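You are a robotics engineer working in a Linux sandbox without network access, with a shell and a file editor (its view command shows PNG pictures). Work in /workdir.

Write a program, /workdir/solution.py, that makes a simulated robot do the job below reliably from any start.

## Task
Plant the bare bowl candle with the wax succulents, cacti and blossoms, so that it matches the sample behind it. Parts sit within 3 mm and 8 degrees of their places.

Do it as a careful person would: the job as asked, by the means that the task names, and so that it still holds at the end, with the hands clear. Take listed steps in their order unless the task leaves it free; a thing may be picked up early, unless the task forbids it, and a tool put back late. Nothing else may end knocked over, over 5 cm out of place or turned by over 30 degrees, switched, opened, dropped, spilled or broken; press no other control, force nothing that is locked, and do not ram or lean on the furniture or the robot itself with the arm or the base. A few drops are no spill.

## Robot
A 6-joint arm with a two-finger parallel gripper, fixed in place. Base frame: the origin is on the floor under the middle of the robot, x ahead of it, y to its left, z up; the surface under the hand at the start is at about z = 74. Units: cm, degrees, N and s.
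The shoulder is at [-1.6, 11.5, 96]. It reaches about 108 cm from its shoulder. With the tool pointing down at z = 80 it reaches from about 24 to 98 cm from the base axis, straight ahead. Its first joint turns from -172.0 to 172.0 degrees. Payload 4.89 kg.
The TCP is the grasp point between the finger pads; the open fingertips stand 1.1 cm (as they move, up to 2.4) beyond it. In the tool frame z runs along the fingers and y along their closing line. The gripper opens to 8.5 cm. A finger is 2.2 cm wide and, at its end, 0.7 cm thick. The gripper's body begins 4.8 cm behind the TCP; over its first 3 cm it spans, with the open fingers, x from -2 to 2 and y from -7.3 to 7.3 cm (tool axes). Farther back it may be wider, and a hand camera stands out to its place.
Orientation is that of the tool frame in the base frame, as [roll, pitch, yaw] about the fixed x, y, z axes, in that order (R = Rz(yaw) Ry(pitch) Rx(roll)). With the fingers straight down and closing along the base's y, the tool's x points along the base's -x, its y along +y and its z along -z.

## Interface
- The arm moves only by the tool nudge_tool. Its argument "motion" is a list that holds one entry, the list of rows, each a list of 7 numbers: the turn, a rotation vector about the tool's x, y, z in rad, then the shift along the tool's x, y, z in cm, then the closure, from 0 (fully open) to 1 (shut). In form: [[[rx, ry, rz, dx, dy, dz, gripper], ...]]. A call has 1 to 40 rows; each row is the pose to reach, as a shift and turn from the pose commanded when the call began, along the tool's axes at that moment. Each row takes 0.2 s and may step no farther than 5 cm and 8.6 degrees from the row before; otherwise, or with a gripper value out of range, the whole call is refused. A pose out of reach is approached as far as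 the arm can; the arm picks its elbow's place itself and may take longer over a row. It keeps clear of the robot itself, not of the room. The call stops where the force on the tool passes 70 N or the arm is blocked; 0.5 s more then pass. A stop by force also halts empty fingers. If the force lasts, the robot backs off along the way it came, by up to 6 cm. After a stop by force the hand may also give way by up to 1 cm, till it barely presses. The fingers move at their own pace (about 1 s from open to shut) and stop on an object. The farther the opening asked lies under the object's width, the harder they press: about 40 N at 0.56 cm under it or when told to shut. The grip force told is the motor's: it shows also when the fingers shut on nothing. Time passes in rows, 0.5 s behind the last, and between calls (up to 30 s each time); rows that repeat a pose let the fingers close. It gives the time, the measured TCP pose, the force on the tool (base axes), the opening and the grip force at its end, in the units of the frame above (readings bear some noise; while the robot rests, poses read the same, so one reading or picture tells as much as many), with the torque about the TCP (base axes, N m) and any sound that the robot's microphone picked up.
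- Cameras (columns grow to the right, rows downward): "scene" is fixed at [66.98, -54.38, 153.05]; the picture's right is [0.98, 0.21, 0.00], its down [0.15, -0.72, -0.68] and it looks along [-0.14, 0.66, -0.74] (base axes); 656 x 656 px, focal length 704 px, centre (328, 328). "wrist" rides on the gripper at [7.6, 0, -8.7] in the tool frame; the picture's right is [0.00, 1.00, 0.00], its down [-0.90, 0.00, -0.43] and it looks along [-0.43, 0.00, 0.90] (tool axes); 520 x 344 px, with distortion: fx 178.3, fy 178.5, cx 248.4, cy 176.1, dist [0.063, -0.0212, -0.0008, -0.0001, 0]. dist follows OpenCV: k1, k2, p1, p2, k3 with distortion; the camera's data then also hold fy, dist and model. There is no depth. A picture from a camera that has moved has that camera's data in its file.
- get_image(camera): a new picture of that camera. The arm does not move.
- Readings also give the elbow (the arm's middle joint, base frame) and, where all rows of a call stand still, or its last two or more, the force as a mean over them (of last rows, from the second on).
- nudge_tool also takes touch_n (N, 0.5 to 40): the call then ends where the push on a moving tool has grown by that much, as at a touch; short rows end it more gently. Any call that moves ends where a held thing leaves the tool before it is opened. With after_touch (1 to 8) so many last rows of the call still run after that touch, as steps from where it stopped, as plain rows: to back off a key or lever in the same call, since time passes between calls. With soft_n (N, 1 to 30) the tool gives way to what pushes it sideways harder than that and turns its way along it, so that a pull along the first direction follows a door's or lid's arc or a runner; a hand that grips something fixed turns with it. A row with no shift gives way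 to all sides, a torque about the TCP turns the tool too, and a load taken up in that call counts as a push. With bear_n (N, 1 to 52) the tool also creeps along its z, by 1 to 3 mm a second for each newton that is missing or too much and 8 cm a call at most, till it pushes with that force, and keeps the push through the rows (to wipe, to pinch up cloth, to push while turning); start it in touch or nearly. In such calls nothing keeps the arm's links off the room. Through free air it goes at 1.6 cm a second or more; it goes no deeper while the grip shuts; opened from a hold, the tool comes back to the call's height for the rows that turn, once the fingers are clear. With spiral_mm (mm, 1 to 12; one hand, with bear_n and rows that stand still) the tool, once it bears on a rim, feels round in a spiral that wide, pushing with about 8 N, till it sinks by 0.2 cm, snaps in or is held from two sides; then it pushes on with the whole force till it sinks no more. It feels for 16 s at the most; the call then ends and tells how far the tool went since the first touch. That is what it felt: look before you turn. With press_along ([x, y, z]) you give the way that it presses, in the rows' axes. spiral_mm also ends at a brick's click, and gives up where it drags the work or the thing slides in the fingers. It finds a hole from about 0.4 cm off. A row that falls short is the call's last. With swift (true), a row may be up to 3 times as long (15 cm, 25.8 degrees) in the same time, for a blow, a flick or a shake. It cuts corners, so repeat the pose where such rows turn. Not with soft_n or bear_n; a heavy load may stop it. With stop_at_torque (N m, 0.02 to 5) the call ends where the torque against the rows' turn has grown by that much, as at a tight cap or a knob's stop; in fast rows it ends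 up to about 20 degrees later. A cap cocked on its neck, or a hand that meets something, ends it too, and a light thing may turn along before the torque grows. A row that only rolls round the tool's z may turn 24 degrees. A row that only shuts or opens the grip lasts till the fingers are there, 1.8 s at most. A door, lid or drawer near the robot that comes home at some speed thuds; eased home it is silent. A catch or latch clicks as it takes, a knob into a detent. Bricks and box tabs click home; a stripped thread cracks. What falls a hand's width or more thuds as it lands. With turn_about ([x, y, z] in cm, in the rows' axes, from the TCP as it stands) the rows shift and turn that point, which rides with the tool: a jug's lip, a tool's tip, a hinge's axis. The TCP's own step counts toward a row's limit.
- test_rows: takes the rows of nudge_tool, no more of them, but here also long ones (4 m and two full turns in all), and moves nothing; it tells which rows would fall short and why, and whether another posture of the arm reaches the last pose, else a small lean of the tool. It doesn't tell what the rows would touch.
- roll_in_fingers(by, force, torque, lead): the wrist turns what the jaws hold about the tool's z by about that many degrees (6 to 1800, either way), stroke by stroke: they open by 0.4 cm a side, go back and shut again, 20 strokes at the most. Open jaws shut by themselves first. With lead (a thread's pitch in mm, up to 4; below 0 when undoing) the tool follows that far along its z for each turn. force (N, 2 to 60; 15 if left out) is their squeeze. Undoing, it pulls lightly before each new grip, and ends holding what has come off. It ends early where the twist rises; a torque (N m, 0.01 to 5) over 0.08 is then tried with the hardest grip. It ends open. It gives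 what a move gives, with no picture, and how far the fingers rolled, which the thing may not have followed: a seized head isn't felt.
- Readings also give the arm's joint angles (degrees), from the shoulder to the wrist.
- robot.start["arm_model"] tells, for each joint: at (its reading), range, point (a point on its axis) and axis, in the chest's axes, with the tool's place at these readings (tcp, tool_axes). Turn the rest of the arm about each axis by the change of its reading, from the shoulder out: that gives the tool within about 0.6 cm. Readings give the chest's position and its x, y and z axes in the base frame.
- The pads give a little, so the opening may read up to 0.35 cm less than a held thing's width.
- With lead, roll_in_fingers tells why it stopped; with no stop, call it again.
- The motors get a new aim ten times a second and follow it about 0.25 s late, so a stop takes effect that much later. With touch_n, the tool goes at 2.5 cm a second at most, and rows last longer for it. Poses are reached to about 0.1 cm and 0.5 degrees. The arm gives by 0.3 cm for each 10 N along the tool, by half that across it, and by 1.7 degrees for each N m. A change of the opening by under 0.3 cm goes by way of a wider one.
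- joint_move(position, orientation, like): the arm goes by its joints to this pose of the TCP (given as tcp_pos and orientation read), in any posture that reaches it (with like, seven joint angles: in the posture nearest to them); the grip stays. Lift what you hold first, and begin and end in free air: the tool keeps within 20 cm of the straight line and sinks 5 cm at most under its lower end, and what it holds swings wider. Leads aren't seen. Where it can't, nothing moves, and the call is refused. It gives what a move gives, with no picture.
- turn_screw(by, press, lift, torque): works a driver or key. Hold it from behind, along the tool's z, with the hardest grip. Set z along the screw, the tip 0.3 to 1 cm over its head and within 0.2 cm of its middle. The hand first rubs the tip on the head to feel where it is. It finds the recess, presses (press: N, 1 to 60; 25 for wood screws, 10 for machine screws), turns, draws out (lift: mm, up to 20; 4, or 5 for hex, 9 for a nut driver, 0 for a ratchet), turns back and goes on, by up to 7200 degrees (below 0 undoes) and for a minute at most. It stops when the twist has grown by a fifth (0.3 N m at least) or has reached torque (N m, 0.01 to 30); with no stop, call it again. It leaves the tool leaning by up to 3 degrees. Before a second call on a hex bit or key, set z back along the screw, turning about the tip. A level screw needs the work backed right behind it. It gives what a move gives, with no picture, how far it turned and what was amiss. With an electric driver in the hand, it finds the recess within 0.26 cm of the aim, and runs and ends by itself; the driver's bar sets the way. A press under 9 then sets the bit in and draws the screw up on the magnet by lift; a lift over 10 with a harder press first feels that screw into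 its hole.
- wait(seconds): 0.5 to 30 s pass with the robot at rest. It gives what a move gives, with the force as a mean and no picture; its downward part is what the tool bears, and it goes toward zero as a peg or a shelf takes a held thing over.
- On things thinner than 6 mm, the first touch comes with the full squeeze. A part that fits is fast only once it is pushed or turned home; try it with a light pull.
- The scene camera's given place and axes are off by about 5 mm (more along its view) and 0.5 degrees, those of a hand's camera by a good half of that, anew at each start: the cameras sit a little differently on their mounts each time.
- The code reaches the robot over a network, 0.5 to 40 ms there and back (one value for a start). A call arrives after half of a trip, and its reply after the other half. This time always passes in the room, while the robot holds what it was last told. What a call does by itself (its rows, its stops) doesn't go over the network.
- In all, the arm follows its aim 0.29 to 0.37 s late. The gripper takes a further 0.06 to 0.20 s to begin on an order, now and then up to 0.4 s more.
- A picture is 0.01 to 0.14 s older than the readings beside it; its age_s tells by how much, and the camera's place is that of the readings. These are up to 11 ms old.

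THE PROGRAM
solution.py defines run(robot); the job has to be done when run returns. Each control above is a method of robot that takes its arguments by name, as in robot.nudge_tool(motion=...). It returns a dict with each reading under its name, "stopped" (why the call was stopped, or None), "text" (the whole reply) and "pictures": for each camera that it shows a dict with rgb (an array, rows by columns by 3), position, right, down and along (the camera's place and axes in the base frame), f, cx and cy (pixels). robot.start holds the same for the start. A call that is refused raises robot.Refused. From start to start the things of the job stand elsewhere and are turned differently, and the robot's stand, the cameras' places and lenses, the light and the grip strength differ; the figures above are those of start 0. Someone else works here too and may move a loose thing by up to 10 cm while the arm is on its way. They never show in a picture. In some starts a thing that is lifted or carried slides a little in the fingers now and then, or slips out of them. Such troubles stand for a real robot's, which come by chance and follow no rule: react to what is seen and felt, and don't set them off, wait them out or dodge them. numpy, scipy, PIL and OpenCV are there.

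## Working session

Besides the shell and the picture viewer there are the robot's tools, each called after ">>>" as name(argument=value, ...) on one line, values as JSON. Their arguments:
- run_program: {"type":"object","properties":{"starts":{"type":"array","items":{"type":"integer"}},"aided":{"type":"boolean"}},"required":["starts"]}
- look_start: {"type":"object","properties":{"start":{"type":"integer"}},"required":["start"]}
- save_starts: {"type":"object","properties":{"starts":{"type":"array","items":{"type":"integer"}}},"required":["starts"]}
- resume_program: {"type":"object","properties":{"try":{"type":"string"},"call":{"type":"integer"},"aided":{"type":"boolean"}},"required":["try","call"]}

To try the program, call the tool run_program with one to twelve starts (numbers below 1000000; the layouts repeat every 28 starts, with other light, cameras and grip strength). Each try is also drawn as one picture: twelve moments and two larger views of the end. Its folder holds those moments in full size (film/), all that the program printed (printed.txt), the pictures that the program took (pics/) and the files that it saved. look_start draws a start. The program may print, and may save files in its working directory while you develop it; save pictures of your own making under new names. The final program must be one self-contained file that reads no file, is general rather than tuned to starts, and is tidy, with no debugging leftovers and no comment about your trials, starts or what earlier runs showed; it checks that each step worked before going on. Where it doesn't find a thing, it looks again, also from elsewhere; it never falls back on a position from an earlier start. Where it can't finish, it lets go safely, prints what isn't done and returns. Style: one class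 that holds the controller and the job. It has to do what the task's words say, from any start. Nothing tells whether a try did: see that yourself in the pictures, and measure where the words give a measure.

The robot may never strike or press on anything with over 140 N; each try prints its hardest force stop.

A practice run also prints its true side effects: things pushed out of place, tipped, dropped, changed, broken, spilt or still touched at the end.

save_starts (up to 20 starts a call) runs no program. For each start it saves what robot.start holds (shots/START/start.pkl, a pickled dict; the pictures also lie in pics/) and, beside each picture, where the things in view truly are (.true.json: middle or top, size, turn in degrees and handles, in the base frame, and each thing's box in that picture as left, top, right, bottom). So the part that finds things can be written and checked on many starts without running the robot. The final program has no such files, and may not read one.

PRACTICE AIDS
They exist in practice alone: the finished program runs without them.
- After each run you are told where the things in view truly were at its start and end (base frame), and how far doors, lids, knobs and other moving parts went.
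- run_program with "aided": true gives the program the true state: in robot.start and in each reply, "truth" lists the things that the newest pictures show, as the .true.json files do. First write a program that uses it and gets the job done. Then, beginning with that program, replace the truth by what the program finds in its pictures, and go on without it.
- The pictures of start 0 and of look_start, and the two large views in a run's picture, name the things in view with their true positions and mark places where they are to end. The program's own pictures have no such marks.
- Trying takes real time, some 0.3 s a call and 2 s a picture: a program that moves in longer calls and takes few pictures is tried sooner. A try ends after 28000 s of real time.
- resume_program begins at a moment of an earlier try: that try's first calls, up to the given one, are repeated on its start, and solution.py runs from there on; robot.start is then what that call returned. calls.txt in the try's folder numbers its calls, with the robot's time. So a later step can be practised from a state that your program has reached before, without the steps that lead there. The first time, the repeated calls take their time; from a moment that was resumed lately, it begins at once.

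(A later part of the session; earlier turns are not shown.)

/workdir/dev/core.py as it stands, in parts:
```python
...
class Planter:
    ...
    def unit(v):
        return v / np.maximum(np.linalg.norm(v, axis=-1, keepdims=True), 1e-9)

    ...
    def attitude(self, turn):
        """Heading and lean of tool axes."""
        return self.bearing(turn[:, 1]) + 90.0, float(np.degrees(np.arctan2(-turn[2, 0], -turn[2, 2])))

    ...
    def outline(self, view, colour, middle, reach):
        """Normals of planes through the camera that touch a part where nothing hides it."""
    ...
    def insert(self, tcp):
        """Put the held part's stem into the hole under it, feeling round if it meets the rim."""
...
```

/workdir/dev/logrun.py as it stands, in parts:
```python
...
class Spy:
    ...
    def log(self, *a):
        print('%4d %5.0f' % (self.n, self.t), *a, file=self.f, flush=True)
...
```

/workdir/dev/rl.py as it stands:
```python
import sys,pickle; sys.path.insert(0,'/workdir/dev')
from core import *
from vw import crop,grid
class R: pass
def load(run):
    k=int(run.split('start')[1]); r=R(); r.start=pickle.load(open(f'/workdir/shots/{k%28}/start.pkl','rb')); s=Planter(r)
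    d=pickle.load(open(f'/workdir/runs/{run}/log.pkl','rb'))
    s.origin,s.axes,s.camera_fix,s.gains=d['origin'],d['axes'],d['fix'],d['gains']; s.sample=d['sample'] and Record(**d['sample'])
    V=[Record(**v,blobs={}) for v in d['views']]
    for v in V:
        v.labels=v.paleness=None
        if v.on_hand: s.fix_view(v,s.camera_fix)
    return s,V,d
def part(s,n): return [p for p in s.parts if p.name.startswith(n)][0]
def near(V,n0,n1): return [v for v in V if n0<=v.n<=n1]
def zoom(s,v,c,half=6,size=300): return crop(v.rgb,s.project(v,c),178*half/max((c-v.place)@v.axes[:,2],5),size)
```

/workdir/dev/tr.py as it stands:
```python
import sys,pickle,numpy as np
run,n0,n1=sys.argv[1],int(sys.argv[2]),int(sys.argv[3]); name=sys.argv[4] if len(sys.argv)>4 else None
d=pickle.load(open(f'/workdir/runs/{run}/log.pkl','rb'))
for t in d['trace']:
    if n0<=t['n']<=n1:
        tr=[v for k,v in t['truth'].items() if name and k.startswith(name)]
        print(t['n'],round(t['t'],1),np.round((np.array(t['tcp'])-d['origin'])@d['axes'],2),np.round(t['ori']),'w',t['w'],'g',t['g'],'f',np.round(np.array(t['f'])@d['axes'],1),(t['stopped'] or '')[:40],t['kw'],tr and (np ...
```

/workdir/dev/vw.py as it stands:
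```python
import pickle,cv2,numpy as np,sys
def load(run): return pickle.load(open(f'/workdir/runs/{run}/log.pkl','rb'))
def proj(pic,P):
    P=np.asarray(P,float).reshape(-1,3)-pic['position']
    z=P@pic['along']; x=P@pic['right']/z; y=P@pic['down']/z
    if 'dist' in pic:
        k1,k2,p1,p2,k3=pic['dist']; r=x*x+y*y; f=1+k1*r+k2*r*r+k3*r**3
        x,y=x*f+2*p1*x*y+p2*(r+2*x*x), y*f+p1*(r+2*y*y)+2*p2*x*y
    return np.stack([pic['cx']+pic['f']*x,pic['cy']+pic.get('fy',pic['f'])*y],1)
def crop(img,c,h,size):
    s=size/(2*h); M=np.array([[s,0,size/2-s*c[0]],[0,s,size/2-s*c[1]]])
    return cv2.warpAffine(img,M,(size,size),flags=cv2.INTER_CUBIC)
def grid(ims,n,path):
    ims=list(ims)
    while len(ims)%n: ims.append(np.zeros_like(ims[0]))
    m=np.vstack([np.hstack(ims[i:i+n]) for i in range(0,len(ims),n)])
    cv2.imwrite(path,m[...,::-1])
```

>>> run_program(starts=[1,2,5,6,7,8,9,10,11,13,15,17], aided=true)

```text
start 1: the program ran to its end; ended at 609 s after 361 calls; force stops 0; side effects: none; picture: runs/012_start1/film.png
truly, at the start (base frame, cm): green wax succulent middle [63.3, -13.0, 77.1], turned -90.0 degrees; purple wax succulent middle [63.3, 21.0, 77.0], turned -90.0 degrees; teal wax succulent middle [64.5, -19.5, 76.2], turned 85.0 degrees; pink wax ball cactus middle [76.9, 35.5, 77.0], turned 136.0 degrees; yellow wax succulent middle [55.3, 21.0, 77.0], turned -90.0 degrees; orange wax ball cactus middle [71.8, -19.2, 77.9], turned -132.0 degrees; red wax succulent middle [77.9, 24.6, 75.8], turned 66.0 degrees; blue wax succulent middle [55.3, -13.0, 77.1], turned -90.0 degrees; green wax column cactus middle [64.2, 39.9, 78.6], turned 158.0 degrees; pink wax blossom middle [71.3, 21.0, 76.7], turned -90.0 degrees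; white wax blossom middle [55.3, -22.0, 76.7], turned -90.0 degrees; bare bowl candle middle [62.8, 4.0, 77.3], turned -90.0 degrees; bowl candle board middle [62.3, 4.0, 75.4], turned -90.0 degrees; sample bowl candle middle [87.8, 9.9, 81.7], turned -92.0 degrees
truly, at the end (base frame, cm): green wax succulent middle [56.5, 1.3, 79.8], turned -58.0 degrees; purple wax succulent middle [60.1, -2.2, 79.7], turned -43.0 degrees; teal wax succulent middle [65.1, -2.1, 79.7], turned -13.0 degrees; pink wax ball cactus middle [68.6, 1.5, 81.0], turned 90.0 degrees; yellow wax succulent middle [68.5, 6.5, 79.7], turned -88.0 degrees; orange wax ball cactus middle [64.9, 10.1, 81.0], turned -59.0 degrees; red wax succulent middle [59.9, 9.9, 79.8], turned -134.0 degrees; blue wax succulent middle [56.3, 6.3, 79.8], turned -103.0 degrees; green wax column cactus middle [62.5, 3.9, 82.6], turned 118.0 degrees; pink wax blossom middle [62.5, 4.0, 85.9], turned -102.0 degrees; white wax blossom middle [68.7, 1.4, 82.7], turned -73.0 degrees; bare bowl candle middle [62.5, 3.9, 77.3], turned -89.0 degrees; bowl candle board middle [62.3, 4.0, 75.4], turned -90.0 degrees; sample bowl candle middle [87.8, 9.9, 81.7], turned -92.0 degrees
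undone [] moves 15 t 609

start 2: the program ran to its end; ended at 583 s after 351 calls; force stops 0; side effects: none; picture: runs/012_start2/film.png
truly, at the start (base frame, cm): green wax succulent middle [75.2, 28.5, 77.1], turned -45.0 degrees; purple wax succulent middle [51.1, 52.5, 77.0], turned -45.0 degrees; teal wax succulent middle [78.8, 22.1, 76.2], turned 104.0 degrees; pink wax ball cactus middle [37.3, 41.1, 77.0], turned 140.0 degrees; yellow wax succulent middle [45.5, 46.9, 77.0], turned -45.0 degrees; orange wax ball cactus middle [87.3, 30.4, 77.9], turned -125.0 degrees; red wax succulent middle [50.4, 64.6, 77.1], turned -45.0 degrees; blue wax succulent middle [63.1, 17.1, 75.8], turned -9.0 degrees; green wax column cactus middle [58.0, 70.6, 78.6], turned -17.0 degrees; pink wax blossom middle [56.8, 58.2, 76.7], turned -45.0 degrees; white wax blossom middle [75.9, 16.5, 76.7], turned -45.0 degrees
truly, at the end (base frame, cm): green wax succulent middle [60.3, 34.0, 79.8], turned -15.0 degrees; purple wax succulent middle [65.3, 34.0, 79.7], turned -51.0 degrees; teal wax succulent middle [68.9, 37.6, 79.7], turned 104.0 degrees; pink wax ball cactus middle [69.0, 42.7, 81.0], turned -174.0 degrees; yellow wax succulent middle [65.4, 46.3, 79.7], turned -15.0 degrees; orange wax ball cactus middle [60.3, 46.2, 81.0], turned -105.0 degrees; red wax succulent middle [56.7, 42.7, 79.8], turned -75.0 degrees; blue wax succulent middle [56.7, 37.6, 79.8], turned -41.0 degrees; green wax column cactus middle [62.9, 40.2, 82.6], turned -40.0 degrees; pink wax blossom middle [62.9, 40.2, 85.9], turned -67.0 degrees; white wax blossom middle [69.0, 42.6, 82.7], turned -23.0 degrees; bare bowl candle middle [62.8, 40.2, 77.3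], turned -45.0 degrees; bowl candle board middle [62.4, 39.8, 75.4], turned -45.0 degrees; sample bowl candle middle [80.4, 58.5, 81.7], turned -39.0 degrees
undone [] moves 14 t 583

start 5: the program ran to its end; ended at 493 s after 313 calls; force stops 0; side effects: none; picture: runs/012_start5/film.png
truly, at the start (base frame, cm): green wax succulent middle [68.3, -3.0, 77.1], turned -90.0 degrees; purple wax succulent middle [68.3, 31.0, 77.0], turned -90.0 degrees; teal wax succulent middle [68.3, -12.0, 77.0], turned -90.0 degrees; pink wax ball cactus middle [63.7, 37.6, 77.9], turned -73.0 degrees; yellow wax succulent middle [57.8, 29.8, 76.2], turned -78.0 degrees; orange wax ball cactus middle [64.7, -17.6, 77.9], turned -25.0 degrees; red wax succulent middle [76.3, 40.0, 77.1], turned -90.0 degrees; blue wax succulent middle [60.3, -3.0, 77.1], turned -90.0 degrees; green wax column cactus middle [51.8, 21.6, 78.6], turned 149.0 degrees; pink wax blossom middle [76.3, 31.0, 76.7], turned -90.0 degrees; white wax blossom middle [60.3, -12.0, 76.7], turned -90.0 degrees
truly, at the end (base frame, cm): green wax succulent middle [61.7, 11.4, 79.8], turned -90.0 degrees; purple wax succulent middle [65.3, 7.8, 79.7], turned -165.0 degrees; teal wax succulent middle [70.4, 7.9, 79.7], turned -135.0 degrees; pink wax ball cactus middle [73.9, 11.5, 81.0], turned -12.0 degrees; yellow wax succulent middle [74.0, 16.5, 79.7], turned -45.0 degrees; orange wax ball cactus middle [70.3, 20.1, 81.0], turned 4.0 degrees; red wax succulent middle [65.3, 20.0, 79.8], turned -135.0 degrees; blue wax succulent middle [61.7, 16.5, 79.8], turned -90.0 degrees; green wax column cactus middle [67.8, 13.9, 82.6], turned 134.0 degrees; pink wax blossom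 middle [67.8, 13.8, 85.9], turned -114.0 degrees; white wax blossom middle [73.9, 11.5, 82.7], turned -90.0 degrees; bare bowl candle middle [67.8, 14.0, 77.3], turned -90.0 degrees; bowl candle board middle [67.3, 14.0, 75.4], turned -90.0 degrees; sample bowl candle middle [93.3, 11.8, 81.7], turned -91.0 degrees
undone [] moves 12 t 493

start 6: the program ran to its end; ended at 837 s after 544 calls; force stops 0; side effects: none; picture: runs/012_start6/film.png
truly, at the start (base frame, cm): green wax succulent middle [63.3, -13.0, 77.1], turned -90.0 degrees; purple wax succulent middle [60.5, 20.7, 76.2], turned -76.0 degrees; teal wax succulent middle [63.3, -22.0, 77.0], turned -90.0 degrees; pink wax ball cactus middle [47.2, 24.8, 77.0], turned -36.0 degrees; yellow wax succulent middle [55.3, 21.0, 77.0], turned -90.0 degrees; orange wax ball cactus middle [74.7, -19.8, 77.9], turned 114.0 degrees; red wax succulent middle [69.5, 23.3, 76.7], turned 92.0 degrees; blue wax succulent middle [55.3, -13.0, 77.1], turned -90.0 degrees; green wax column cactus middle [63.9, 39.3, 78.6], turned -23.0 degrees; pink wax blossom middle [71.4, 21.0, 76.7], turned -71.0 degrees; white wax blossom middle [55.3, -22.0, 76.7], turned -90.0 degrees; bare bowl candle middle [62.8, 4.0, 77.3], turned -90.0 degrees; bowl candle board middle [62.3, 4.0, 75.4], turned -90.0 degrees
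truly, at the end (base frame, cm): green wax succulent middle [56.7, 1.4, 79.8], turned -60.0 degrees; purple wax succulent middle [60.3, -2.1, 79.7], turned -114.0 degrees; teal wax succulent middle [65.3, -2.1, 79.7], turned -105.0 degrees; pink wax ball cactus middle [68.9, 1.5, 81.0], turned -37.0 degrees; yellow wax succulent middle [68.9, 6.6, 79.7], turned -104.0 degrees; orange wax ball cactus middle [65.3, 10.1, 81.0], turned 54.0 degrees; red wax succulent middle [60.2, 10.1, 79.8], turned 31.0 degrees; blue wax succulent middle [56.7, 6.5, 79.8], turned -25.0 degrees; green wax column cactus middle [62.8, 4.0, 82.6], turned -63.0 degrees; pink wax blossom middle [62.7, 3.9, 85.9], turned -77.0 degrees; white wax blossom middle [55.3, -22.0, 76.7], turned -90.0 degrees; bare bowl candle middle [62.8, 4.0, 77.3], turned -90.0 degrees; bowl candle board middle [62.3, 4.0, 75.4], turned -90.0 degrees; sample bowl candle middle [88.2, -0.6, 81.7], turned -84.0 degrees
undone ['white blossom'] moves 25 t 837

start 7: the program ran to its end; ended at 540 s after 320 calls; force stops 0; side effects: none; picture: runs/012_start7/film.png
truly, at the start (base frame, cm): green wax succulent middle [63.3, -13.0, 77.1], turned -90.0 degrees; purple wax succulent middle [63.3, 21.0, 77.0], turned -90.0 degrees; teal wax succulent middle [63.3, -22.0, 77.0], turned -90.0 degrees; pink wax ball cactus middle [51.7, 29.5, 77.9], turned 57.0 degrees; yellow wax succulent middle [55.3, 21.0, 77.0], turned -90.0 degrees; orange wax ball cactus middle [72.2, -22.0, 77.9], turned -2.0 degrees; red wax succulent middle [71.3, 30.0, 77.1], turned -90.0 degrees; blue wax succulent middle [55.3, -13.0, 77.1], turned -90.0 degrees; green wax column cactus middle [57.8,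 26.6, 76.4], turned 102.0 degrees; pink wax blossom middle [71.3, 21.0, 76.7], turned -90.0 degrees; white wax blossom middle [55.3, -22.0, 76.7], turned -90.0 degrees; bare bowl candle middle [62.8, 4.0, 77.3], turned -90.0 degrees
truly, at the end (base frame, cm): green wax succulent middle [56.7, 1.5, 79.8], turned -60.0 degrees; purple wax succulent middle [60.3, -2.1, 79.7], turned -46.0 degrees; teal wax succulent middle [65.3, -2.1, 79.7], turned -106.0 degrees; pink wax ball cactus middle [68.9, 1.4, 81.0], turned 29.0 degrees; yellow wax succulent middle [68.9, 6.5, 79.7], turned -105.0 degrees; orange wax ball cactus middle [65.3, 10.1, 81.0], turned 73.0 degrees; red wax succulent middle [60.3, 10.1, 79.8], turned -136.0 degrees; blue wax succulent middle [56.7, 6.6, 79.8], turned -104.0 degrees; green wax column cactus middle [62.8, 4.0, 82.6], turned 67.0 degrees; pink wax blossom middle [62.9, 3.9, 85.9], turned -101.0 degrees; white wax blossom middle [68.8, 1.3, 82.7], turned -73.0 degrees; bare bowl candle middle [62.8, 4.0, 77.3], turned -90.0 degrees; bowl candle board middle [62.3, 4.0, 75.4], turned -90.0 degrees; sample bowl candle middle [88.8, -1.2, 81.7], turned -91.0 degrees
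undone [] moves 13 t 540

start 8: the program ran to its end; ended at 522 s after 331 calls; force stops 0; side effects: none; picture: runs/012_start8/film.png
truly, at the start (base frame, cm): green wax succulent middle [68.6, -17.5, 76.7], turned -58.0 degrees; purple wax succulent middle [63.3, 21.0, 77.0], turned -90.0 degrees; teal wax succulent middle [63.3, -22.0, 77.0], turned -90.0 degrees; pink wax ball cactus middle [46.9, 0.9, 77.0], turned -52.0 degrees; yellow wax succulent middle [55.3, 21.0, 77.0], turned -90.0 degrees; orange wax ball cactus middle [55.1, -29.8, 77.9], turned 173.0 degrees; red wax succulent middle [71.3, 30.0, 77.1], turned -90.0 degrees; blue wax succulent middle [55.3, -13.0, 77.1], turned -90.0 degrees; green wax column cactus middle [78.8, 34.1, 78.6], turned -77.0 degrees; pink wax blossom middle [71.3, 21.0, 76.7], turned -90.0 degrees; white wax blossom middle [55.3, -22.0, 76.7], turned -90.0 degrees; bare bowl candle middle [62.8, 4.0, 77.3], turned -90.0 degrees; bowl candle board middle [62.3, 4.0, 75.4], turned -90.0 degrees
truly, at the end (base frame, cm): green wax succulent middle [56.7, 1.6, 79.8], turned -120.0 degrees; purple wax succulent middle [60.3, -2.1, 79.7], turned -112.0 degrees; teal wax succulent middle [65.3, -2.1, 79.7], turned -90.0 degrees; pink wax ball cactus middle [68.9, 1.5, 81.0], turned -96.0 degrees; yellow wax succulent middle [68.9, 6.6, 79.7], turned -105.0 degrees; orange wax ball cactus middle [65.4, 10.1, 81.0], turned -141.0 degrees; red wax succulent middle [60.3, 10.2, 79.8], turned -149.0 degrees; blue wax succulent middle [56.7, 6.6, 79.8], turned -105.0 degrees; green wax column cactus middle [62.9, 4.0, 82.6], turned -103.0 degrees; pink wax blossom middle [62.8, 4.1, 85.9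], turned -123.0 degrees; white wax blossom middle [69.0, 1.5, 82.7], turned -57.0 degrees; bare bowl candle middle [62.8, 4.0, 77.3], turned -90.0 degrees; bowl candle board middle [62.3, 4.0, 75.4], turned -90.0 degrees; sample bowl candle middle [87.4, 7.4, 81.7], turned -93.0 degrees
undone [] moves 13 t 522

start 9: the program ran to its end; ended at 543 s after 335 calls; force stops 0; side effects: none; picture: runs/012_start9/film.png
truly, at the start (base frame, cm): green wax succulent middle [63.3, -13.0, 77.1], turned -90.0 degrees; purple wax succulent middle [63.3, 21.0, 77.0], turned -90.0 degrees; teal wax succulent middle [65.6, -20.3, 76.2], turned -19.0 degrees; pink wax ball cactus middle [80.2, 24.8, 77.0], turned -113.0 degrees; yellow wax succulent middle [55.3, 21.0, 77.0], turned -90.0 degrees; orange wax ball cactus middle [71.1, -25.5, 77.9], turned -34.0 degrees; red wax succulent middle [73.3, 26.2, 76.7], turned -95.0 degrees; blue wax succulent middle [55.3, -13.0, 77.1], turned -90.0 degrees; green wax column cactus middle [60.1, 30.6, 76.4], turned -177.0 degrees; pink wax blossom middle [71.3, 21.0, 76.7], turned -90.0 degrees; white wax blossom middle [55.3, -22.0, 76.7], turned -90.0 degrees; bare bowl candle middle [62.8, 4.0, 77.3], turned -90.0 degrees; bowl candle board middle [62.3, 4.0, 75.4], turned -90.0 degrees; sample bowl candle middle [88.8, 3.7, 81.7], turned -89.0 degrees
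truly, at the end (base frame, cm): green wax succulent middle [56.7, 1.5, 79.8], turned -59.0 degrees; purple wax succulent middle [60.3, -2.0, 79.7], turned -45.0 degrees; teal wax succulent middle [65.3, -2.0, 79.7], turned -75.0 degrees; pink wax ball cactus middle [68.9, 1.5, 81.0], turned -84.0 degrees; yellow wax succulent middle [68.9, 6.5, 79.7], turned -106.0 degrees; orange wax ball cactus middle [65.3, 10.1, 81.0], turned 41.0 degrees; red wax succulent middle [60.3, 10.2, 79.8], turned -81.0 degrees; blue wax succulent middle [56.7, 6.6, 79.8], turned -105.0 degrees; green wax column cactus middle [62.9, 4.0, 82.6], turned -72.0 degrees; pink wax blossom middle [62.8, 4.0, 85.9], turned -125.0 degrees; white wax blossom middle [69.0, 1.4, 82.7], turned -57.0 degrees; bare bowl candle middle [62.8, 4.0, 77.3], turned -90.0 degrees; bowl candle board middle [62.3, 4.0, 75.4], turned -90.0 degrees; sample bowl candle middle [88.8, 3.7, 81.7], turned -89.0 degrees
undone [] moves 13 t 544

start 10: the program ran to its end; ended at 487 s after 313 calls; force stops 0; side effects: none; picture: runs/012_start10/film.png
truly, at the start (base frame, cm): green wax succulent middle [63.3, -13.0, 77.1], turned -90.0 degrees; purple wax succulent middle [63.3, 21.0, 77.0], turned -90.0 degrees; teal wax succulent middle [63.3, -22.0, 77.0], turned -90.0 degrees; pink wax ball cactus middle [52.6, 33.5, 77.9], turned -169.0 degrees; yellow wax succulent middle [57.0, 23.3, 76.2], turned 176.0 degrees; orange wax ball cactus middle [66.0, -31.3, 77.0], turned 101.0 degrees; red wax succulent middle [71.3, 30.0, 77.1], turned -90.0 degrees; blue wax succulent middle [55.3, -13.0, 77.1], turned -90.0 degrees; green wax column cactus middle [47.0, 26.5, 78.6],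 turned 147.0 degrees; pink wax blossom middle [71.3, 21.0, 76.7], turned -90.0 degrees; white wax blossom middle [55.3, -22.0, 76.7], turned -90.0 degrees; bare bowl candle middle [62.8, 4.0, 77.3], turned -90.0 degrees
truly, at the end (base frame, cm): green wax succulent middle [56.7, 1.4, 79.8], turned -60.0 degrees; purple wax succulent middle [60.3, -2.1, 79.7], turned -44.0 degrees; teal wax succulent middle [65.3, -2.2, 79.7], turned -90.0 degrees; pink wax ball cactus middle [68.9, 1.4, 81.0], turned 178.0 degrees; yellow wax succulent middle [68.9, 6.5, 79.7], turned 153.0 degrees; orange wax ball cactus middle [65.4, 10.0, 81.0], turned 146.0 degrees; red wax succulent middle [60.3, 10.1, 79.8], turned -149.0 degrees; blue wax succulent middle [56.7, 6.4, 79.8], turned -105.0 degrees; green wax column cactus middle [62.8, 3.9, 82.6], turned 121.0 degrees; pink wax blossom middle [62.8, 3.9, 85.9], turned -124.0 degrees; white wax blossom middle [68.9, 1.4, 82.7], turned -56.0 degrees; bare bowl candle middle [62.8, 4.0, 77.3], turned -90.0 degrees; bowl candle board middle [62.3, 4.0, 75.4], turned -90.0 degrees; sample bowl candle middle [89.2, 2.7, 81.7], turned -89.0 degrees
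undone [] moves 12 t 487

start 11: the program ran to its end; ended at 638 s after 370 calls; force stops 0; side effects: none; picture: runs/012_start11/film.png
truly, at the start (base frame, cm): green wax succulent middle [68.9, -18.5, 76.7], turned -32.0 degrees; purple wax succulent middle [68.3, 21.0, 77.0], turned -90.0 degrees; teal wax succulent middle [65.2, -28.0, 76.6], turned -131.0 degrees; pink wax ball cactus middle [57.4, 30.7, 77.9], turned -11.0 degrees; yellow wax succulent middle [60.3, 21.0, 77.0], turned -90.0 degrees; orange wax ball cactus middle [81.5, -21.6, 77.0], turned -163.0 degrees; red wax succulent middle [76.3, 30.0, 77.1], turned -90.0 degrees; blue wax succulent middle [60.3, -13.0, 77.1], turned -90.0 degrees; green wax column cactus middle [84.5, 19.7, 78.6], turned 172.0 degrees; pink wax blossom middle [76.3, 21.0, 76.7], turned -90.0 degrees; white wax blossom middle [60.3, -22.0, 76.7], turned -90.0 degrees; bare bowl candle middle [67.8, 4.0, 77.3], turned -90.0 degrees; bowl candle board middle [67.3, 4.0, 75.4], turned -90.0 degrees
truly, at the end (base frame, cm): green wax succulent middle [61.7, 1.4, 79.8], turned 122.0 degrees; purple wax succulent middle [65.3, -2.1, 79.7], turned -85.0 degrees; teal wax succulent middle [70.4, -2.0, 79.7], turned -132.0 degrees; pink wax ball cactus middle [73.9, 1.5, 81.0], turned 8.0 degrees; yellow wax succulent middle [73.9, 6.6, 79.7], turned -73.0 degrees; orange wax ball cactus middle [70.3, 10.1, 81.0], turned 137.0 degrees; red wax succulent middle [65.2, 10.1, 79.8], turned -135.0 degrees; blue wax succulent middle [61.7, 6.5, 79.8], turned -56.0 degrees; green wax column cactus middle [67.8, 4.0, 82.6], turned 161.0 degrees; pink wax blossom middle [67.9, 4.0, 85.9],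 turned -119.0 degrees; white wax blossom middle [73.9, 1.5, 82.7], turned -80.0 degrees; bare bowl candle middle [67.8, 4.0, 77.3], turned -90.0 degrees; bowl candle board middle [67.3, 4.0, 75.4], turned -90.0 degrees; sample bowl candle middle [92.9, 2.8, 81.7], turned -95.0 degrees
undone [] moves 15 t 638

start 13: the program ran to its end; ended at 613 s after 371 calls; force stops 0; side effects: none; picture: runs/012_start13/film.png
truly, at the start (base frame, cm): green wax succulent middle [64.4, -10.7, 76.2], turned -45.0 degrees; purple wax succulent middle [65.0, 23.7, 76.2], turned 48.0 degrees; teal wax succulent middle [63.3, -17.0, 77.0], turned -90.0 degrees; pink wax ball cactus middle [47.1, 31.9, 77.0], turned -54.0 degrees; yellow wax succulent middle [58.1, 26.3, 76.2], turned -160.0 degrees; orange wax ball cactus middle [47.7, -2.7, 77.0], turned -97.0 degrees; red wax succulent middle [69.5, 31.8, 76.7], turned 69.0 degrees; blue wax succulent middle [55.3, -8.0, 77.1], turned -90.0 degrees; green wax column cactus middle [63.1, 41.7, 76.4], turned -111.0 degrees; pink wax blossom middle [71.3, 26.0, 76.7], turned -90.0 degrees; white wax blossom middle [55.3, -17.0, 76.7], turned -90.0 degrees
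truly, at the end (base frame, cm): green wax succulent middle [56.7, 6.6, 79.8], turned 44.0 degrees; purple wax succulent middle [60.2, 2.9, 79.7], turned -71.0 degrees; teal wax succulent middle [65.3, 2.9, 79.7], turned -105.0 degrees; pink wax ball cactus middle [68.9, 6.5, 81.0], turned -98.0 degrees; yellow wax succulent middle [68.9, 11.6, 79.7], turned 165.0 degrees; orange wax ball cactus middle [65.3, 15.1, 81.0], turned -98.0 degrees; red wax succulent middle [60.3, 15.2, 79.8], turned -33.0 degrees; blue wax succulent middle [56.7, 11.6, 79.8], turned -120.0 degrees; green wax column cactus middle [62.8, 9.1, 82.6], turned -53.0 degrees; pink wax blossom middle [62.8, 9.1, 85.9], turned -111.0 degrees; white wax blossom middle [69.0, 6.5, 82.7], turned -77.0 degrees; bare bowl candle middle [62.8, 9.0, 77.3], turned -90.0 degrees; bowl candle board middle [62.3, 9.0, 75.4], turned -90.0 degrees; sample bowl candle middle [87.9, 14.1, 81.7], turned -85.0 degrees
undone [] moves 15 t 613

start 15: the program ran to its end; ended at 536 s after 329 calls; force stops 0; side effects: none; picture: runs/012_start15/film.png
truly, at the start (base frame, cm): green wax succulent middle [63.3, -18.0, 77.1], turned -90.0 degrees; purple wax succulent middle [63.8, 18.8, 76.2], turned -76.0 degrees; teal wax succulent middle [63.3, -27.0, 77.0], turned -90.0 degrees; pink wax ball cactus middle [68.6, 34.8, 77.0], turned 154.0 degrees; yellow wax succulent middle [55.3, 16.0, 77.0], turned -90.0 degrees; orange wax ball cactus middle [75.7, -15.9, 77.0], turned -89.0 degrees; red wax succulent middle [71.3, 25.0, 77.1], turned -90.0 degrees; blue wax succulent middle [55.3, -18.0, 77.1], turned -90.0 degrees; green wax column cactus middle [54.0, 19.7, 76.4],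 turned 70.0 degrees; pink wax blossom middle [71.3, 16.0, 76.7], turned -90.0 degrees; white wax blossom middle [55.3, -27.0, 76.7], turned -90.0 degrees; bare bowl candle middle [62.8, -1.0, 77.3], turned -90.0 degrees; bowl candle board middle [62.3, -1.0, 75.4], turned -90.0 degrees
truly, at the end (base frame, cm): green wax succulent middle [56.7, -3.5, 79.8], turned -60.0 degrees; purple wax succulent middle [60.2, -7.1, 79.7], turned 144.0 degrees; teal wax succulent middle [65.3, -7.1, 79.7], turned -106.0 degrees; pink wax ball cactus middle [68.8, -3.5, 81.0], turned 29.0 degrees; yellow wax succulent middle [68.8, 1.6, 79.7], turned -167.0 degrees; orange wax ball cactus middle [65.3, 5.1, 81.0], turned -87.0 degrees; red wax succulent middle [60.3, 5.2, 79.8], turned -119.0 degrees; blue wax succulent middle [56.7, 1.5, 79.8], turned -105.0 degrees; green wax column cactus middle [62.8, -1.0, 82.6], turned 154.0 degrees; pink wax blossom middle [62.7, -1.0, 85.9], turned -101.0 degrees; white wax blossom middle [68.8, -3.6, 82.7], turned -72.0 degrees; bare bowl candle middle [62.8, -1.0, 77.3], turned -90.0 degrees; bowl candle board middle [62.3, -1.0, 75.4], turned -90.0 degrees; sample bowl candle middle [89.2, 5.3, 81.7], turned -88.0 degrees
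undone [] moves 13 t 536

start 17: the program ran to its end; ended at 630 s after 378 calls; force stops 0; side effects: none; picture: runs/012_start17/film.png
truly, at the start (base frame, cm): green wax succulent middle [73.3, -23.0, 77.1], turned -90.0 degrees; purple wax succulent middle [73.3, 11.0, 77.0], turned -90.0 degrees; teal wax succulent middle [73.3, -32.0, 77.0], turned -90.0 degrees; pink wax ball cactus middle [90.5, 19.1, 77.0], turned 132.0 degrees; yellow wax succulent middle [65.3, 11.0, 77.0], turned -90.0 degrees; orange wax ball cactus middle [84.3, -24.4, 77.9], turned 141.0 degrees; red wax succulent middle [81.1, 14.4, 76.7], turned 148.0 degrees; blue wax succulent middle [65.3, -23.0, 77.1], turned -90.0 degrees; green wax column cactus middle [58.8, 17.7, 78.6], turned -118.0 degrees; pink wax blossom middle [81.3, 10.9, 76.7], turned -89.0 degrees; white wax blossom middle [65.3, -32.0, 76.7], turned -90.0 degrees
truly, at the end (base frame, cm): green wax succulent middle [66.8, -8.6, 79.8], turned -75.0 degrees; purple wax succulent middle [70.3, -12.1, 79.7], turned -152.0 degrees; teal wax succulent middle [75.4, -12.1, 79.7], turned -120.0 degrees; pink wax ball cactus middle [79.0, -8.6, 81.0], turned 133.0 degrees; yellow wax succulent middle [78.9, -3.5, 79.7], turned -61.0 degrees; orange wax ball cactus middle [75.4, 0.0, 81.0], turned -147.0 degrees; red wax succulent middle [70.3, 0.1, 79.8], turned 90.0 degrees; blue wax succulent middle [66.7, -3.5, 79.8], turned -41.0 degrees; green wax column cactus middle [72.9, -6.1, 82.6], turned -129.0 degrees; pink wax blossom middle [72.9, -6.1, 85.9], turned -100.0 degrees; white wax blossom middle [78.9, -8.6, 82.7], turned -83.0 degrees; bare bowl candle middle [72.8, -6.0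, 77.3], turned -90.0 degrees; bowl candle board middle [72.3, -6.0, 75.4], turned -90.0 degrees; sample bowl candle middle [98.6, 3.4, 81.7], turned -85.0 degrees
undone [] moves 16 t 630
```

```bash
cd /workdir; python3 dev/slides.py 012; for d in runs/012_*; do echo "== $d"; grep -E "FAILED|UNSEEN|SEARCH \[|NOT FOUND|misfit|stopped|text:" $d/log.txt | cut -c1-130 | head -14; done
```

```text
012_start1
012_start10
012_start11
012_start13
012_start15
012_start17
  44 slide red succulent [-0.52 -0.01 -0.46] tilt 136>70 w 3.42>3.42 g 20.3 [] 
  135 t237 moved orange ball cactus [-4.2 -3.9 -1.3] tilt 0>121 dist 26>12
  234 slide orange ball cactus [-0.24  0.05  0.33] tilt 90>2 w 3.58>3.58 g 20.7 [] 
012_start2
012_start5
012_start6
012_start7
012_start8
012_start9
== runs/012_start1
 111   193    text: the tool went since the first touch: [-0.13, -0.11, 0.01] | stopped in row 3: it sank and bears again, or is h
 218   369    text: the tool went since the first touch: [-0.03, -0.04, -1.04] | stopped in row 3: it sank and bears again, or is 
 241   422    text: the tool went since the first touch: [-0.55, -0.07, -0.08]
 245   427   misfit 1.66
 270   468    text: the tool went since the first touch: [0.25, 0.12, -1.01] | stopped in row 3: it sank and bears again, or is he
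 295   509   misfit 0.96
== runs/012_start10
  49    73    text: the tool went since the first touch: [-0.08, 0.07, -1.06] | stopped in row 3: it sank and bears again, or is h
 114   178    text: the tool went since the first touch: [0.01, 0.01, -1.16] | stopped in row 3: it sank and bears again, or is he
 179   281    text: the tool went since the first touch: [-0.07, -0.04, -1.07] | stopped in row 3: it sank and bears again, or is 
 247   390   misfit 1.07
== runs/012_start11
  70   111    text: the tool went since the first touch: [-0.07, -0.01, -1.08] | stopped in row 3: it sank and bears again, or is 
 234   409    text: the tool went since the first touch: [-0.18, 0.04, 0.01] | stopped in row 3: it sank and bears again, or is he
 279   496    text: the tool went since the first touch: [0.07, 0.09, -0.02] | stopped in row 3: it sank and bears again, or is he
 304   536   misfit 1.14
== runs/012_start13
 218   369    text: the tool went since the first touch: [-0.11, -0.1, 0.01] | stopped in row 3: it sank and bears again, or is he
== runs/012_start15
 263   435   misfit 1.04
== runs/012_start17
 109   196    text: the tool went since the first touch: [-0.12, 0.05, -1.07] | stopped in row 3: it sank and bears again, or is h
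 197   339    text: the tool went since the first touch: [-0.02, -0.07, -0.95] | stopped in row 3: it sank and bears again, or is 
 306   525   misfit 1.33
== runs/012_start2
 216   369    text: the tool went since the first touch: [-0.18, -0.05, -0.02] | stopped in row 3: it sank and bears again, or is 
 285   481   misfit 1.19
== runs/012_start5
  71   110    text: the tool went since the first touch: [-0.02, -0.02, -1.24] | stopped in row 3: it sank and bears again, or is 
  93   147    text: the tool went since the first touch: [-0.06, 0.0, -1.09] | stopped in row 3: it sank and bears again, or is he
 179   286    text: the tool went since the first touch: [-0.07, 0.2, -1.19] | stopped in row 3: it sank and bears again, or is he
 247   394   misfit 1.06
== runs/012_start6
 174   293    text: the tool went since the first touch: [-0.1, -0.13, 0.02] | stopped in row 3: it sank and bears again, or is he
 217   363    text: the tool went since the first touch: [-0.1, 0.04, -1.05] | stopped in row 3: it sank and bears again, or is he
 285   475   misfit 1.09
 330   542   PICK FAILED lean 0.0 gap 0.95 skew 0 
 349   568   PICK FAILED lean 0.0 gap 0.95 skew 0 
 367   594   PICK FAILED lean 0.0 gap 0.97 skew 0 
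 385   618   PICK FAILED lean 0.0 gap 0.97 skew 0 
 404   644   PICK FAILED lean 0.0 gap 0.98 skew 0 
 422   670   PICK FAILED lean 0.0 gap 0.96 skew 0 
 440   694   PICK FAILED lean 0.0 gap 0.98 skew 0 
 458   719   PICK FAILED lean 0.0 gap 0.98 skew 0 
 477   746   PICK FAILED lean 0.0 gap 0.96 skew 0 
 496   772   PICK FAILED lean 0.0 gap 0.96 skew 0 
 514   797   PICK FAILED lean 0.0 gap 0.96 skew 0 
== runs/012_start7
 135   224    text: the tool went since the first touch: [-0.07, 0.12, 0.01] | stopped in row 3: it sank and bears again, or is he
 223   391    text: the tool went since the first touch: [0.32, 0.13, -0.08]
 248   432   misfit 1.33
== runs/012_start8
 196   318    text: the tool went since the first touch: [-0.05, 0.01, -1.05] | stopped in row 3: it sank and bears again, or is h
 265   426   misfit 0.93
== runs/012_start9
  49    76    text: the tool went since the first touch: [-0.04, -0.03, -1.07] | stopped in row 3: it sank and bears again, or is 
  72   114    text: the tool went since the first touch: [-0.09, 0.02, -1.07] | stopped in row 3: it sank and bears again, or is h
 244   405    text: the tool went since the first touch: [0.37, 0.14, -1.22] | stopped in row 3: it sank and bears again, or is he
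 269   445   misfit 1.09
```

```bash
cd /workdir && awk '$1>=295 && $1<=350' runs/012_start6/log.txt | cut -c1-170; python3 dev/tr.py 012_start6 322 331 white; echo; awk '$1>=228 && $1<=275' runs/012_start1/log.txt | cut -c1-170; python3 dev/tr.py 012_start1 236 246 "green col"; echo; awk '$1>=36 && $1<=50' runs/012_start17/log.txt | cut -c1-170; python3 dev/tr.py 012_start17 40 47 red;  python3 dev/tr.py 012_start17 133 136 orange
```

```text
 297   490 seen pink blossom [8.63, 16.99, -2.9] tilt 0 err [-0.03, 0.02, 0.02] true tilt 0
 304   502   pick lean 0.0 gap 0.97 skew 0 w 2.43 inhand [0.1, -0.05, -0.05] tilt 1
 311   518   put seat lean -0 gap 0.59 tilt 0 err [0.03, 0.07, -0.08] true tilt 0
 318   525 seen pink ball cactus [6.07, -2.64, 0.0] tilt 0 err [-0.08, -0.11, -0.03] true tilt 0
 324   532 seen white blossom [-7.47, -25.98, -2.9] tilt 0 err [-0.0, 0.04, 0.02] true tilt 0
 327   538     touch at 0.50 (6.0, 0.45) xy [-0.05, -0.11] 
 330   542   PICK FAILED lean 0.0 gap 0.95 skew 0 
 336   549 seen pink ball cactus [6.08, -2.61, 0.0] tilt 0 err [-0.06, -0.09, -0.03] true tilt 0
 342   557 seen white blossom [-7.46, -25.99, -2.9] tilt 0 err [0.01, 0.03, 0.02] true tilt 0
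 345   562     touch at 0.36 (6.0, 0.45) xy [-0.05, -0.14] 
 346   564     touch at 0.38 (5.0, 0.25) xy [-0.08, -0.04] 
 349   568   PICK FAILED lean 0.0 gap 0.95 skew 0 
323 532.0 [ -3.55 -39.93   7.02] [-180.    0.  156.] w 8.52 g 0.0 f [-0.1  0.2  0.4]  {} (array([ -7.5, -26. ,  -2.5]), 0)
325 534.9 [ -7.79 -26.22   4.95] [-180.    0.  150.] w 3.28 g 0.0 f [-0.  -0.7  0.4]  {} (array([ -7.5, -26. ,  -2.5]), 0)
327 537.6 [ -7.52 -26.09   0.84] [-180.    0.  150.] w 3.28 g 0.0 f [ 0.4  0.7 -0.1]  {'touch_n': 6.0} (array([ -7.5, -26. ,  -2.5]), 0)
328 539.0 [ -7.52 -26.09   0.84] [-180.    0.  150.] w 4.02 g 0.1 f [ 0.5 -0.4  0. ]  {} (array([ -7.5, -26. ,  -2.5]), 0)
329 540.5 [ -7.53 -26.07   2.76] [-180.    0.  150.] w 4.02 g 0.0 f [-0.2 -0.2  0.4]  {} (array([ -7.5, -26. ,  -2.5]), 0)
330 541.9 [ -7.48 -25.9    7.28] [-180.    0.  150.] w 4.02 g 0.0 f [-0.1  0.1 -0.1]  {} (array([ -7.5, -26. ,  -2.5]), 0)
331 544.8 [ 15.54 -13.26  11.59] [-180.    0. -179.] w 8.49 g 0.1 f [ 0.4  0.3 -0.7]  {} (array([ -7.5, -26. ,  -2.5]), 0)

 228   382 seen orange ball cactus [8.97, -23.21, -3.1] tilt 0 err [-0.01, 0.05, 0.01] true tilt 0
 235   394   pick lean 0.0 gap 1.40 skew 0 w 3.59 inhand [0.0, -0.03, 0.04] tilt 1
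 237   398   hole [0.02, -0.01, 0.0] w 3.59 inhand [0.01, 0.02, 0.02] tilt 1
 239   403     touch at 1.15 (4.0,) xy [0.01, -0.01] w 3.59 inhand [-0.04, 0.05, -0.04] tilt 1
 240   404     touch at 1.09 (8.0,) xy [-0.03, -0.03] w 3.59 inhand [-0.01, -0.04, 0.0] tilt 1
 241   422    text: the tool went since the first touch: [-0.55, -0.07, -0.08]
 244   427   put seat lean -0 gap 0.15 tilt 0 err [0.5, 0.05, 0.01] true tilt 0
 245   427   misfit 1.66
 251   434 seen orange ball cactus [2.13, 6.11, 0.0] tilt 0 err [0.02, 0.07, 0.01] true tilt 0
 257   441 seen pink ball cactus [14.14, 31.53, -4.0] tilt 0 err [0.01, 0.09, 0.01] true tilt 0
 264   453   pick lean 0.0 gap 0.73 skew 0 w 3.58 inhand [0.01, 0.02, 0.0] tilt 6
 266   457   hole [-0.34, -0.02, 0.0] w 3.58 inhand [0.0, 0.04, 0.02] tilt 7
 268   462     touch at 1.35 (4.0,) xy [-0.06, 0.04] w 3.58 inhand [-0.06, -0.02, 0.06] tilt 6
 269   463     touch at 1.34 (8.0,) xy [-0.13, 0.04] w 3.58 inhand [-0.04, 0.1, -0.05] tilt 7
 270   468    text: the tool went since the first touch: [0.25, 0.12, -1.01] | stopped in row 3: it sank and bears again, or is held from two sides; t
 273   473   put seat lean -0 gap 0.17 tilt 0 err [0.04, 0.0, 0.01] true tilt 0
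236 397.6 [2.62 6.14 8.92] [-180.    0. -135.] w 3.59 g 19.8 f [-0.5 -0.3  0.3]  {} (array([ 1.4, 35.8, -0.6]), 0)
238 400.7 [2.69 6.11 4.17] [-180.    0. -135.] w 3.59 g 20.2 f [0.1 0.2 0.8]  {'touch_n': 5.0} (array([ 1.4, 35.8, -0.6]), 0)
239 402.6 [2.61 6.08 3.56] [-180.    0. -135.] w 3.59 g 20.5 f [-0.  -0.2  0.7] stopped in row 7: the force on the tool  {'touch_n': 4.0} (array([ 1.4, 35.8, -0.6]), 0)
240 404.1 [2.57 6.06 3.5 ] [-180.    0. -135.] w 3.59 g 19.8 f [-0.6 -1.  -1.7] stopped in row 5: the force on the tool  {'touch_n': 8.0} (array([ 1.4, 35.8, -0.6]), 0)
241 422.2 [2.06 6.   2.43] [-180.    0. -135.] w 3.56 g 19.2 f [ 2.  -3.3  6.7]  {'bear_n': 9, 'spiral_mm': 5, 'press_along': [-6.162975822039155e-33, 1.2246467991473532e-16, 0.9999999999999999]} (array([ 1.4, 35.8, -0.6]), 0)
242 424.1 [2.05 6.03 2.46] [-180.    0. -135.] w 4.25 g 0.1 f [-0.3  1.2  0. ]  {} (array([ 1.4, 35.8, -0.6]), 0)
243 425.6 [1.97 6.08 4.12] [ 179.    0. -135.] w 4.25 g 0.0 f [0.6 0.2 0.1]  {} (array([ 1.4, 35.8, -0.6]), 0)
244 427.1 [2.03 6.09 8.59] [ 179.    0. -135.] w 4.25 g 0.0 f [ 0.2 -0.5 -0.6]  {} (array([ 1.4, 35.8, -0.6]), 0)
246 429.8 [13.82 -3.13  9.84] [ 180.   -0. -170.] w 8.51 g 0.1 f [-0.3 -0.2 -0.1]  {} (array([ 1.4, 35.8, -0.6]), 0)

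  36    51 seen red succulent [8.33, 20.73, -1.98] tilt 142 err [0.07, -0.11, 0.08] true tilt 136
  43    65   pick lean 9.0 gap 0.52 skew 0 w 3.42 inhand [-0.1, 0.02, 0.09] tilt 136
  46    78     touch at 0.83 (3.0, 0.1) xy [-0.04, -0.01] w 3.42 inhand [-0.6, 0.03, -0.28] tilt 70
  49    85   put table lean -60 gap 0.43 tilt 73 err [0.01, 1.36, 0.46] true tilt 49
40 60.6 [ 8.22 19.97 -1.34] [180.   9. -89.] w 4.27 g 0.0 f [ 0.2 -0.2 -1. ]  {'touch_n': 5.0} (array([ 8.3, 20.5, -2.5]), 136)
41 62.5 [ 8.23 19.96 -1.3 ] [180.   9. -89.] w 3.42 g 21.1 f [-0.3 -0.1 -0.4]  {} (array([ 8.2, 20.5, -2.5]), 136)
42 64.0 [ 8.25 19.94  0.66] [180.   9. -89.] w 3.42 g 20.7 f [0.  0.  0.1]  {} (array([ 8.2, 20.5, -0.5]), 136)
43 65.3 [ 8.3  19.96  3.69] [180.   9. -89.] w 3.42 g 20.3 f [ 0.2 -0.8 -0.9]  {} (array([ 8.3, 20.5,  2.5]), 136)
44 72.5 [-20.12   9.02   3.8 ] [-180.  -60.   90.] w 3.42 g 19.7 f [ 1.2 -0.4 -0.6]  {} (array([-20.1,   9.3,   2.7]), 70)
45 76.0 [-20.07   8.79  -1.93] [-180.  -60.   90.] w 3.42 g 19.5 f [-0.3 -0.5  0.3]  {'touch_n': 5.0} (array([-20. ,   9.1,  -3. ]), 70)
46 78.4 [-20.04   8.73  -2.46] [-180.  -60.   90.] w 3.42 g 19.2 f [-0.   0.3  1.1] stopped in row 9: the force on the tool  {'touch_n': 3.0} (array([-20. ,   9.1,  -3.6]), 70)
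47 82.3 [-20.05   8.67  -2.48] [-180.  -60.   90.] w 4.13 g 0.1 f [-0.2  0.5  0.3]  {} (array([-20. ,   8.3,  -3.9]), 49)
133 234.2 [-6.12 -2.72  9.09] [180.  -0. 180.] w 4.25 g 0.1 f [0.6 1.1 0.2]  {} (array([ 11.5, -18.3,  -1.3]), 0)
135 237.2 [ 14.3  -20.13   7.41] [-180.    0.  154.] w 8.5 g 0.1 f [-0.1  0.4 -0.3]  {} (array([  7.4, -22.2,  -2.6]), 121)
```

```bash
cd /workdir && python3 - <<'E'
import pickle,numpy as np
d=pickle.load(open('runs/012_start6/log.pkl','rb'))
for t in d['trace']:
    if 304<=t['n']<=348: print(t['n'],round(t['t'],1),np.round((np.array(t['tcp'])-d['origin'])@d['axes'],2),t['ori'],(t['stopped'] or '')[:30])
E
sed -n '305,325p' runs/012_start6/calls.txt | cut -c1-150
for d in runs/011_* runs/012_*; do grep -E "seen|put seat" $d/log.txt | grep -B1 "put seat" | grep seen | awk '{printf "%s ", substr($5,1,3)}'; echo; done | sort | uniq -c; grep -h "hole None" -A4 runs/01[12]_*/log.txt | grep -E "put|PUT" | awk '{print $3,$4,$6}' | sort | uniq -c
```

```text
304 502.2 [ 8.73 17.03  4.41] [-179.6, 0.0, -180.0] 
305 505.7 [4.000e-02 1.000e-02 1.486e+01] [-179.3, 0.0, 168.9] 
306 508.6 [-0.24 -0.07 10.92] [-179.3, 0.0, 168.9] 
307 509.6 [-0.15 -0.16 10.53] [-179.3, 0.0, 168.9] 
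308 513.6 [-0.16 -0.05  8.54] [-179.3, 0.0, 168.9] 
309 515.1 [-0.16 -0.05  8.54] [-179.3, 0.0, 168.9] 
310 516.5 [-0.15 -0.02 10.47] [-179.3, 0.0, 168.9] 
311 518.0 [-0.12  0.04 14.91] [-179.3, 0.0, 168.9] 
313 520.5 [15.29  8.37 10.64] [-179.6, -0.1, -178.6] 
315 522.5 [ 2.79 -2.93 10.5 ] [-179.6, -0.1, -178.6] 
317 525.0 [ 15.81 -13.55  11.55] [-179.6, -0.1, -178.6] 
319 527.8 [  5.77 -19.89   6.65] [-179.6, 0.1, 155.8] 
321 529.9 [-10.84 -25.     6.84] [-179.6, 0.1, 155.8] 
323 532.0 [ -3.55 -39.93   7.02] [-179.6, 0.1, 155.8] 
325 534.9 [ -7.79 -26.22   4.95] [-179.7, 0.1, 150.0] 
327 537.6 [ -7.52 -26.09   0.84] [-179.7, 0.1, 150.0] 
328 539.0 [ -7.52 -26.09   0.84] [-179.7, 0.1, 150.0] 
329 540.5 [ -7.53 -26.07   2.76] [-179.7, 0.1, 150.0] 
330 541.9 [ -7.48 -25.9    7.28] [-179.7, 0.1, 150.0] 
331 544.8 [ 15.54 -13.26  11.59] [-179.6, 0.1, -178.7] 
333 547.2 [ 2.54 -2.66 10.65] [-179.7, -0.2, -178.8] 
335 549.3 [15.66  8.53 10.62] [-179.7, -0.2, -178.8] 
337 552.5 [  5.68 -19.95   6.78] [-179.5, -0.1, 156.0] 
339 554.6 [-10.5  -24.67   6.8 ] [-179.5, -0.1, 156.0] 
341 556.7 [ -3.34 -39.88   7.06] [-179.5, -0.1, 156.0] 
343 559.6 [ -7.47 -26.05   4.91] [-179.4, 0.2, 149.8] 
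345 562.3 [ -7.51 -26.13   0.7 ] [-179.4, 0.1, 149.8] 
346 563.9 [ -7.54 -26.03  -0.28] [-179.4, 0.2, 149.8] 
347 565.6 [ -7.54 -26.03  -0.28] [-179.4, 0.2, 149.8] 
348 567.0 [ -7.56 -25.99   1.84] [-179.4, 0.2, 149.8] 
305 505.7 s nudge_tool
306 508.6 s nudge_tool
307 509.6 s nudge_tool
308 513.6 s nudge_tool
309 515.1 s nudge_tool
310 516.5 s nudge_tool
311 518.0 s nudge_tool
312 518.0 s get_image
313 520.5 s nudge_tool
314 520.5 s get_image
315 522.5 s nudge_tool
316 522.6 s get_image
317 525.0 s nudge_tool
318 525.0 s get_image
319 527.8 s nudge_tool
320 527.9 s get_image
321 529.9 s nudge_tool
322 529.9 s get_image
323 532.0 s nudge_tool
324 532.0 s get_image
325 534.9 s nudge_tool
      1 suc suc suc suc suc suc bal bal col blo 
     19 suc suc suc suc suc suc bal bal col blo blo 
      1 put holder -36
      1 put holder -39
      1 put holder -40
      1 put holder -42
      2 put holder -44
      4 put holder -45
      1 put holder -46
      2 put holder -47
      6 put holder -49
      1 put holder -51
```

```bash
cd /workdir && cat > dev/t_hand.py <<'E'
import sys,glob; sys.path.insert(0,'/workdir/dev')
from rl import *
rows=[]
for f in sorted(glob.glob('/workdir/runs/01[12]_*/log.pkl')):
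    run=f.split('/')[-2]; s,V,d=load(run)
    for v in V:
        if not v.held: continue
        p=part(s,v.held['name']); t=v.truth.get(p.name)
        base=v.tcp+v.turn@v.held['base']; axis=v.turn@v.held['axis']; mid=base+axis*p.kind.top/2
        true=(np.array(t['centre'])-base-axis*(t['size'][2]/2-p.kind.stem))@v.turn
        N=s.outline(v,p.colour,mid,p.reach+0.4)
        if len(N)<4: print(run,v.n,p.name,'few',len(N)); continue
        sl=np.degrees(np.arcsin(np.clip(N@axis,-1,1))); m=N@(base-v.place)+np.interp(sl,np.arange(-90,91,15),p.outline)
        w=s.unit((mid-v.place)@v.turn*[1,0,1]); u=np.array([w[2],0,-w[0]])
        a,b=np.meshgrid(np.arange(-1.2,1.21,.02),np.arange(-1.5,1.51,.05)); D=a.reshape(-1,1)*u+b.reshape(-1,1)*w
        c=np.log1p(((m+D@v.turn.T@N.T)/0.15)**2).mean(1); i=c.argmin()
        rows.append((p.name,len(N),a.ravel()[i]-true@u,b.ravel()[i]-true@w,c[i],a.ravel()[i],s.attitude(v.turn)[1],run,v.n,true@u))
for n in sorted({r[0] for r in rows}):
  for lean in (0,1):
    A=np.array([r[1:6] for r in rows if r[0]==n and (abs(r[6])>12)==lean])
    if len(A): print(n,lean,len(A),'planes',A[:,0].min(),'u err %.2f+-%.2f max %.2f'%(A[:,1].mean(),A[:,1].std(),np.abs(A[:,1]).max()),'w err %.2f+-%.2f'%(A[:,2].mean(),A[:,2].std()),'cost %.2f max %.2f'%(A[:,3].mean(),A[:,3].max()))
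for r in rows:
    if abs(r[5])>.25 or r[4]>.6: print(r[7],r[8],r[0],'u %.2f true %.2f cost %.2f lean %.0f'%(r[5],r[9],r[4],r[6]))
E
python3 dev/t_hand.py
```

```text
blue succulent 0 20 planes 12.0 u err 0.05+-0.04 max 0.13 w err 0.78+-0.29 cost 0.27 max 0.59
blue succulent 1 4 planes 9.0 u err -0.03+-0.08 max 0.11 w err 0.23+-0.14 cost 0.12 max 0.22
green column cactus 0 20 planes 10.0 u err -0.05+-0.17 max 0.48 w err 0.33+-0.75 cost 0.17 max 0.37
green column cactus 1 8 planes 16.0 u err 0.11+-0.08 max 0.23 w err 1.10+-0.50 cost 0.37 max 0.82
green succulent 0 20 planes 13.0 u err 0.01+-0.05 max 0.11 w err 0.04+-0.22 cost 0.38 max 0.49
green succulent 1 4 planes 13.0 u err -0.04+-0.03 max 0.06 w err 0.39+-0.07 cost 0.26 max 0.58
orange ball cactus 0 20 planes 12.0 u err 0.07+-0.05 max 0.16 w err -0.47+-0.23 cost 0.27 max 0.38
orange ball cactus 1 2 planes 15.0 u err 0.02+-0.01 max 0.03 w err 0.28+-0.05 cost 0.23 max 0.27
pink ball cactus 0 20 planes 12.0 u err 0.02+-0.05 max 0.10 w err 0.08+-0.44 cost 0.15 max 0.31
pink ball cactus 1 3 planes 14.0 u err -0.30+-0.39 max 0.85 w err -0.27+-0.33 cost 0.08 max 0.12
purple succulent 0 20 planes 14.0 u err 0.07+-0.07 max 0.23 w err 0.47+-0.23 cost 0.29 max 0.71
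purple succulent 1 6 planes 11.0 u err -0.04+-0.10 max 0.15 w err 0.53+-0.55 cost 0.16 max 0.26
red succulent 0 20 planes 12.0 u err 0.05+-0.06 max 0.16 w err 0.42+-0.33 cost 0.31 max 0.48
red succulent 1 7 planes 10.0 u err 0.03+-0.07 max 0.12 w err 0.15+-0.16 cost 0.11 max 0.16
teal succulent 0 20 planes 9.0 u err 0.07+-0.09 max 0.26 w err 0.50+-0.56 cost 0.55 max 1.05
teal succulent 1 5 planes 13.0 u err 0.03+-0.06 max 0.11 w err 0.40+-0.66 cost 0.16 max 0.43
yellow succulent 0 20 planes 13.0 u err -0.00+-0.05 max 0.12 w err -0.35+-0.22 cost 0.19 max 0.34
yellow succulent 1 6 planes 9.0 u err -0.07+-0.10 max 0.15 w err -0.07+-0.30 cost 0.13 max 0.28
011_start14 112 teal succulent u 0.16 true 0.06 cost 1.05 lean 0
011_start14 305 green column cactus u -0.38 true 0.04 cost 0.20 lean -0
011_start16 111 teal succulent u -0.02 true 0.06 cost 0.63 lean -0
011_start23 108 green column cactus u 0.16 true 0.08 cost 0.82 lean -46
011_start23 193 teal succulent u 0.12 true 0.03 cost 0.72 lean -0
011_start26 149 teal succulent u 0.06 true -0.01 cost 0.70 lean 0
011_start26 298 pink ball cactus u 1.20 true 2.05 cost 0.12 lean 41
011_start3 214 teal succulent u 0.02 true 0.02 cost 0.83 lean -1
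011_start3 383 green column cactus u -0.50 true -0.02 cost 0.12 lean -0
012_start1 172 teal succulent u 0.04 true -0.04 cost 0.85 lean 0
012_start11 188 teal succulent u 0.32 true 0.07 cost 0.34 lean -0
012_start15 108 teal succulent u 0.02 true -0.09 cost 0.66 lean -0
012_start2 212 purple succulent u 0.14 true -0.09 cost 0.71 lean -0
012_start6 148 teal succulent u 0.04 true -0.05 cost 0.72 lean -0
012_start8 192 purple succulent u 0.04 true -0.05 cost 0.61 lean -0
```

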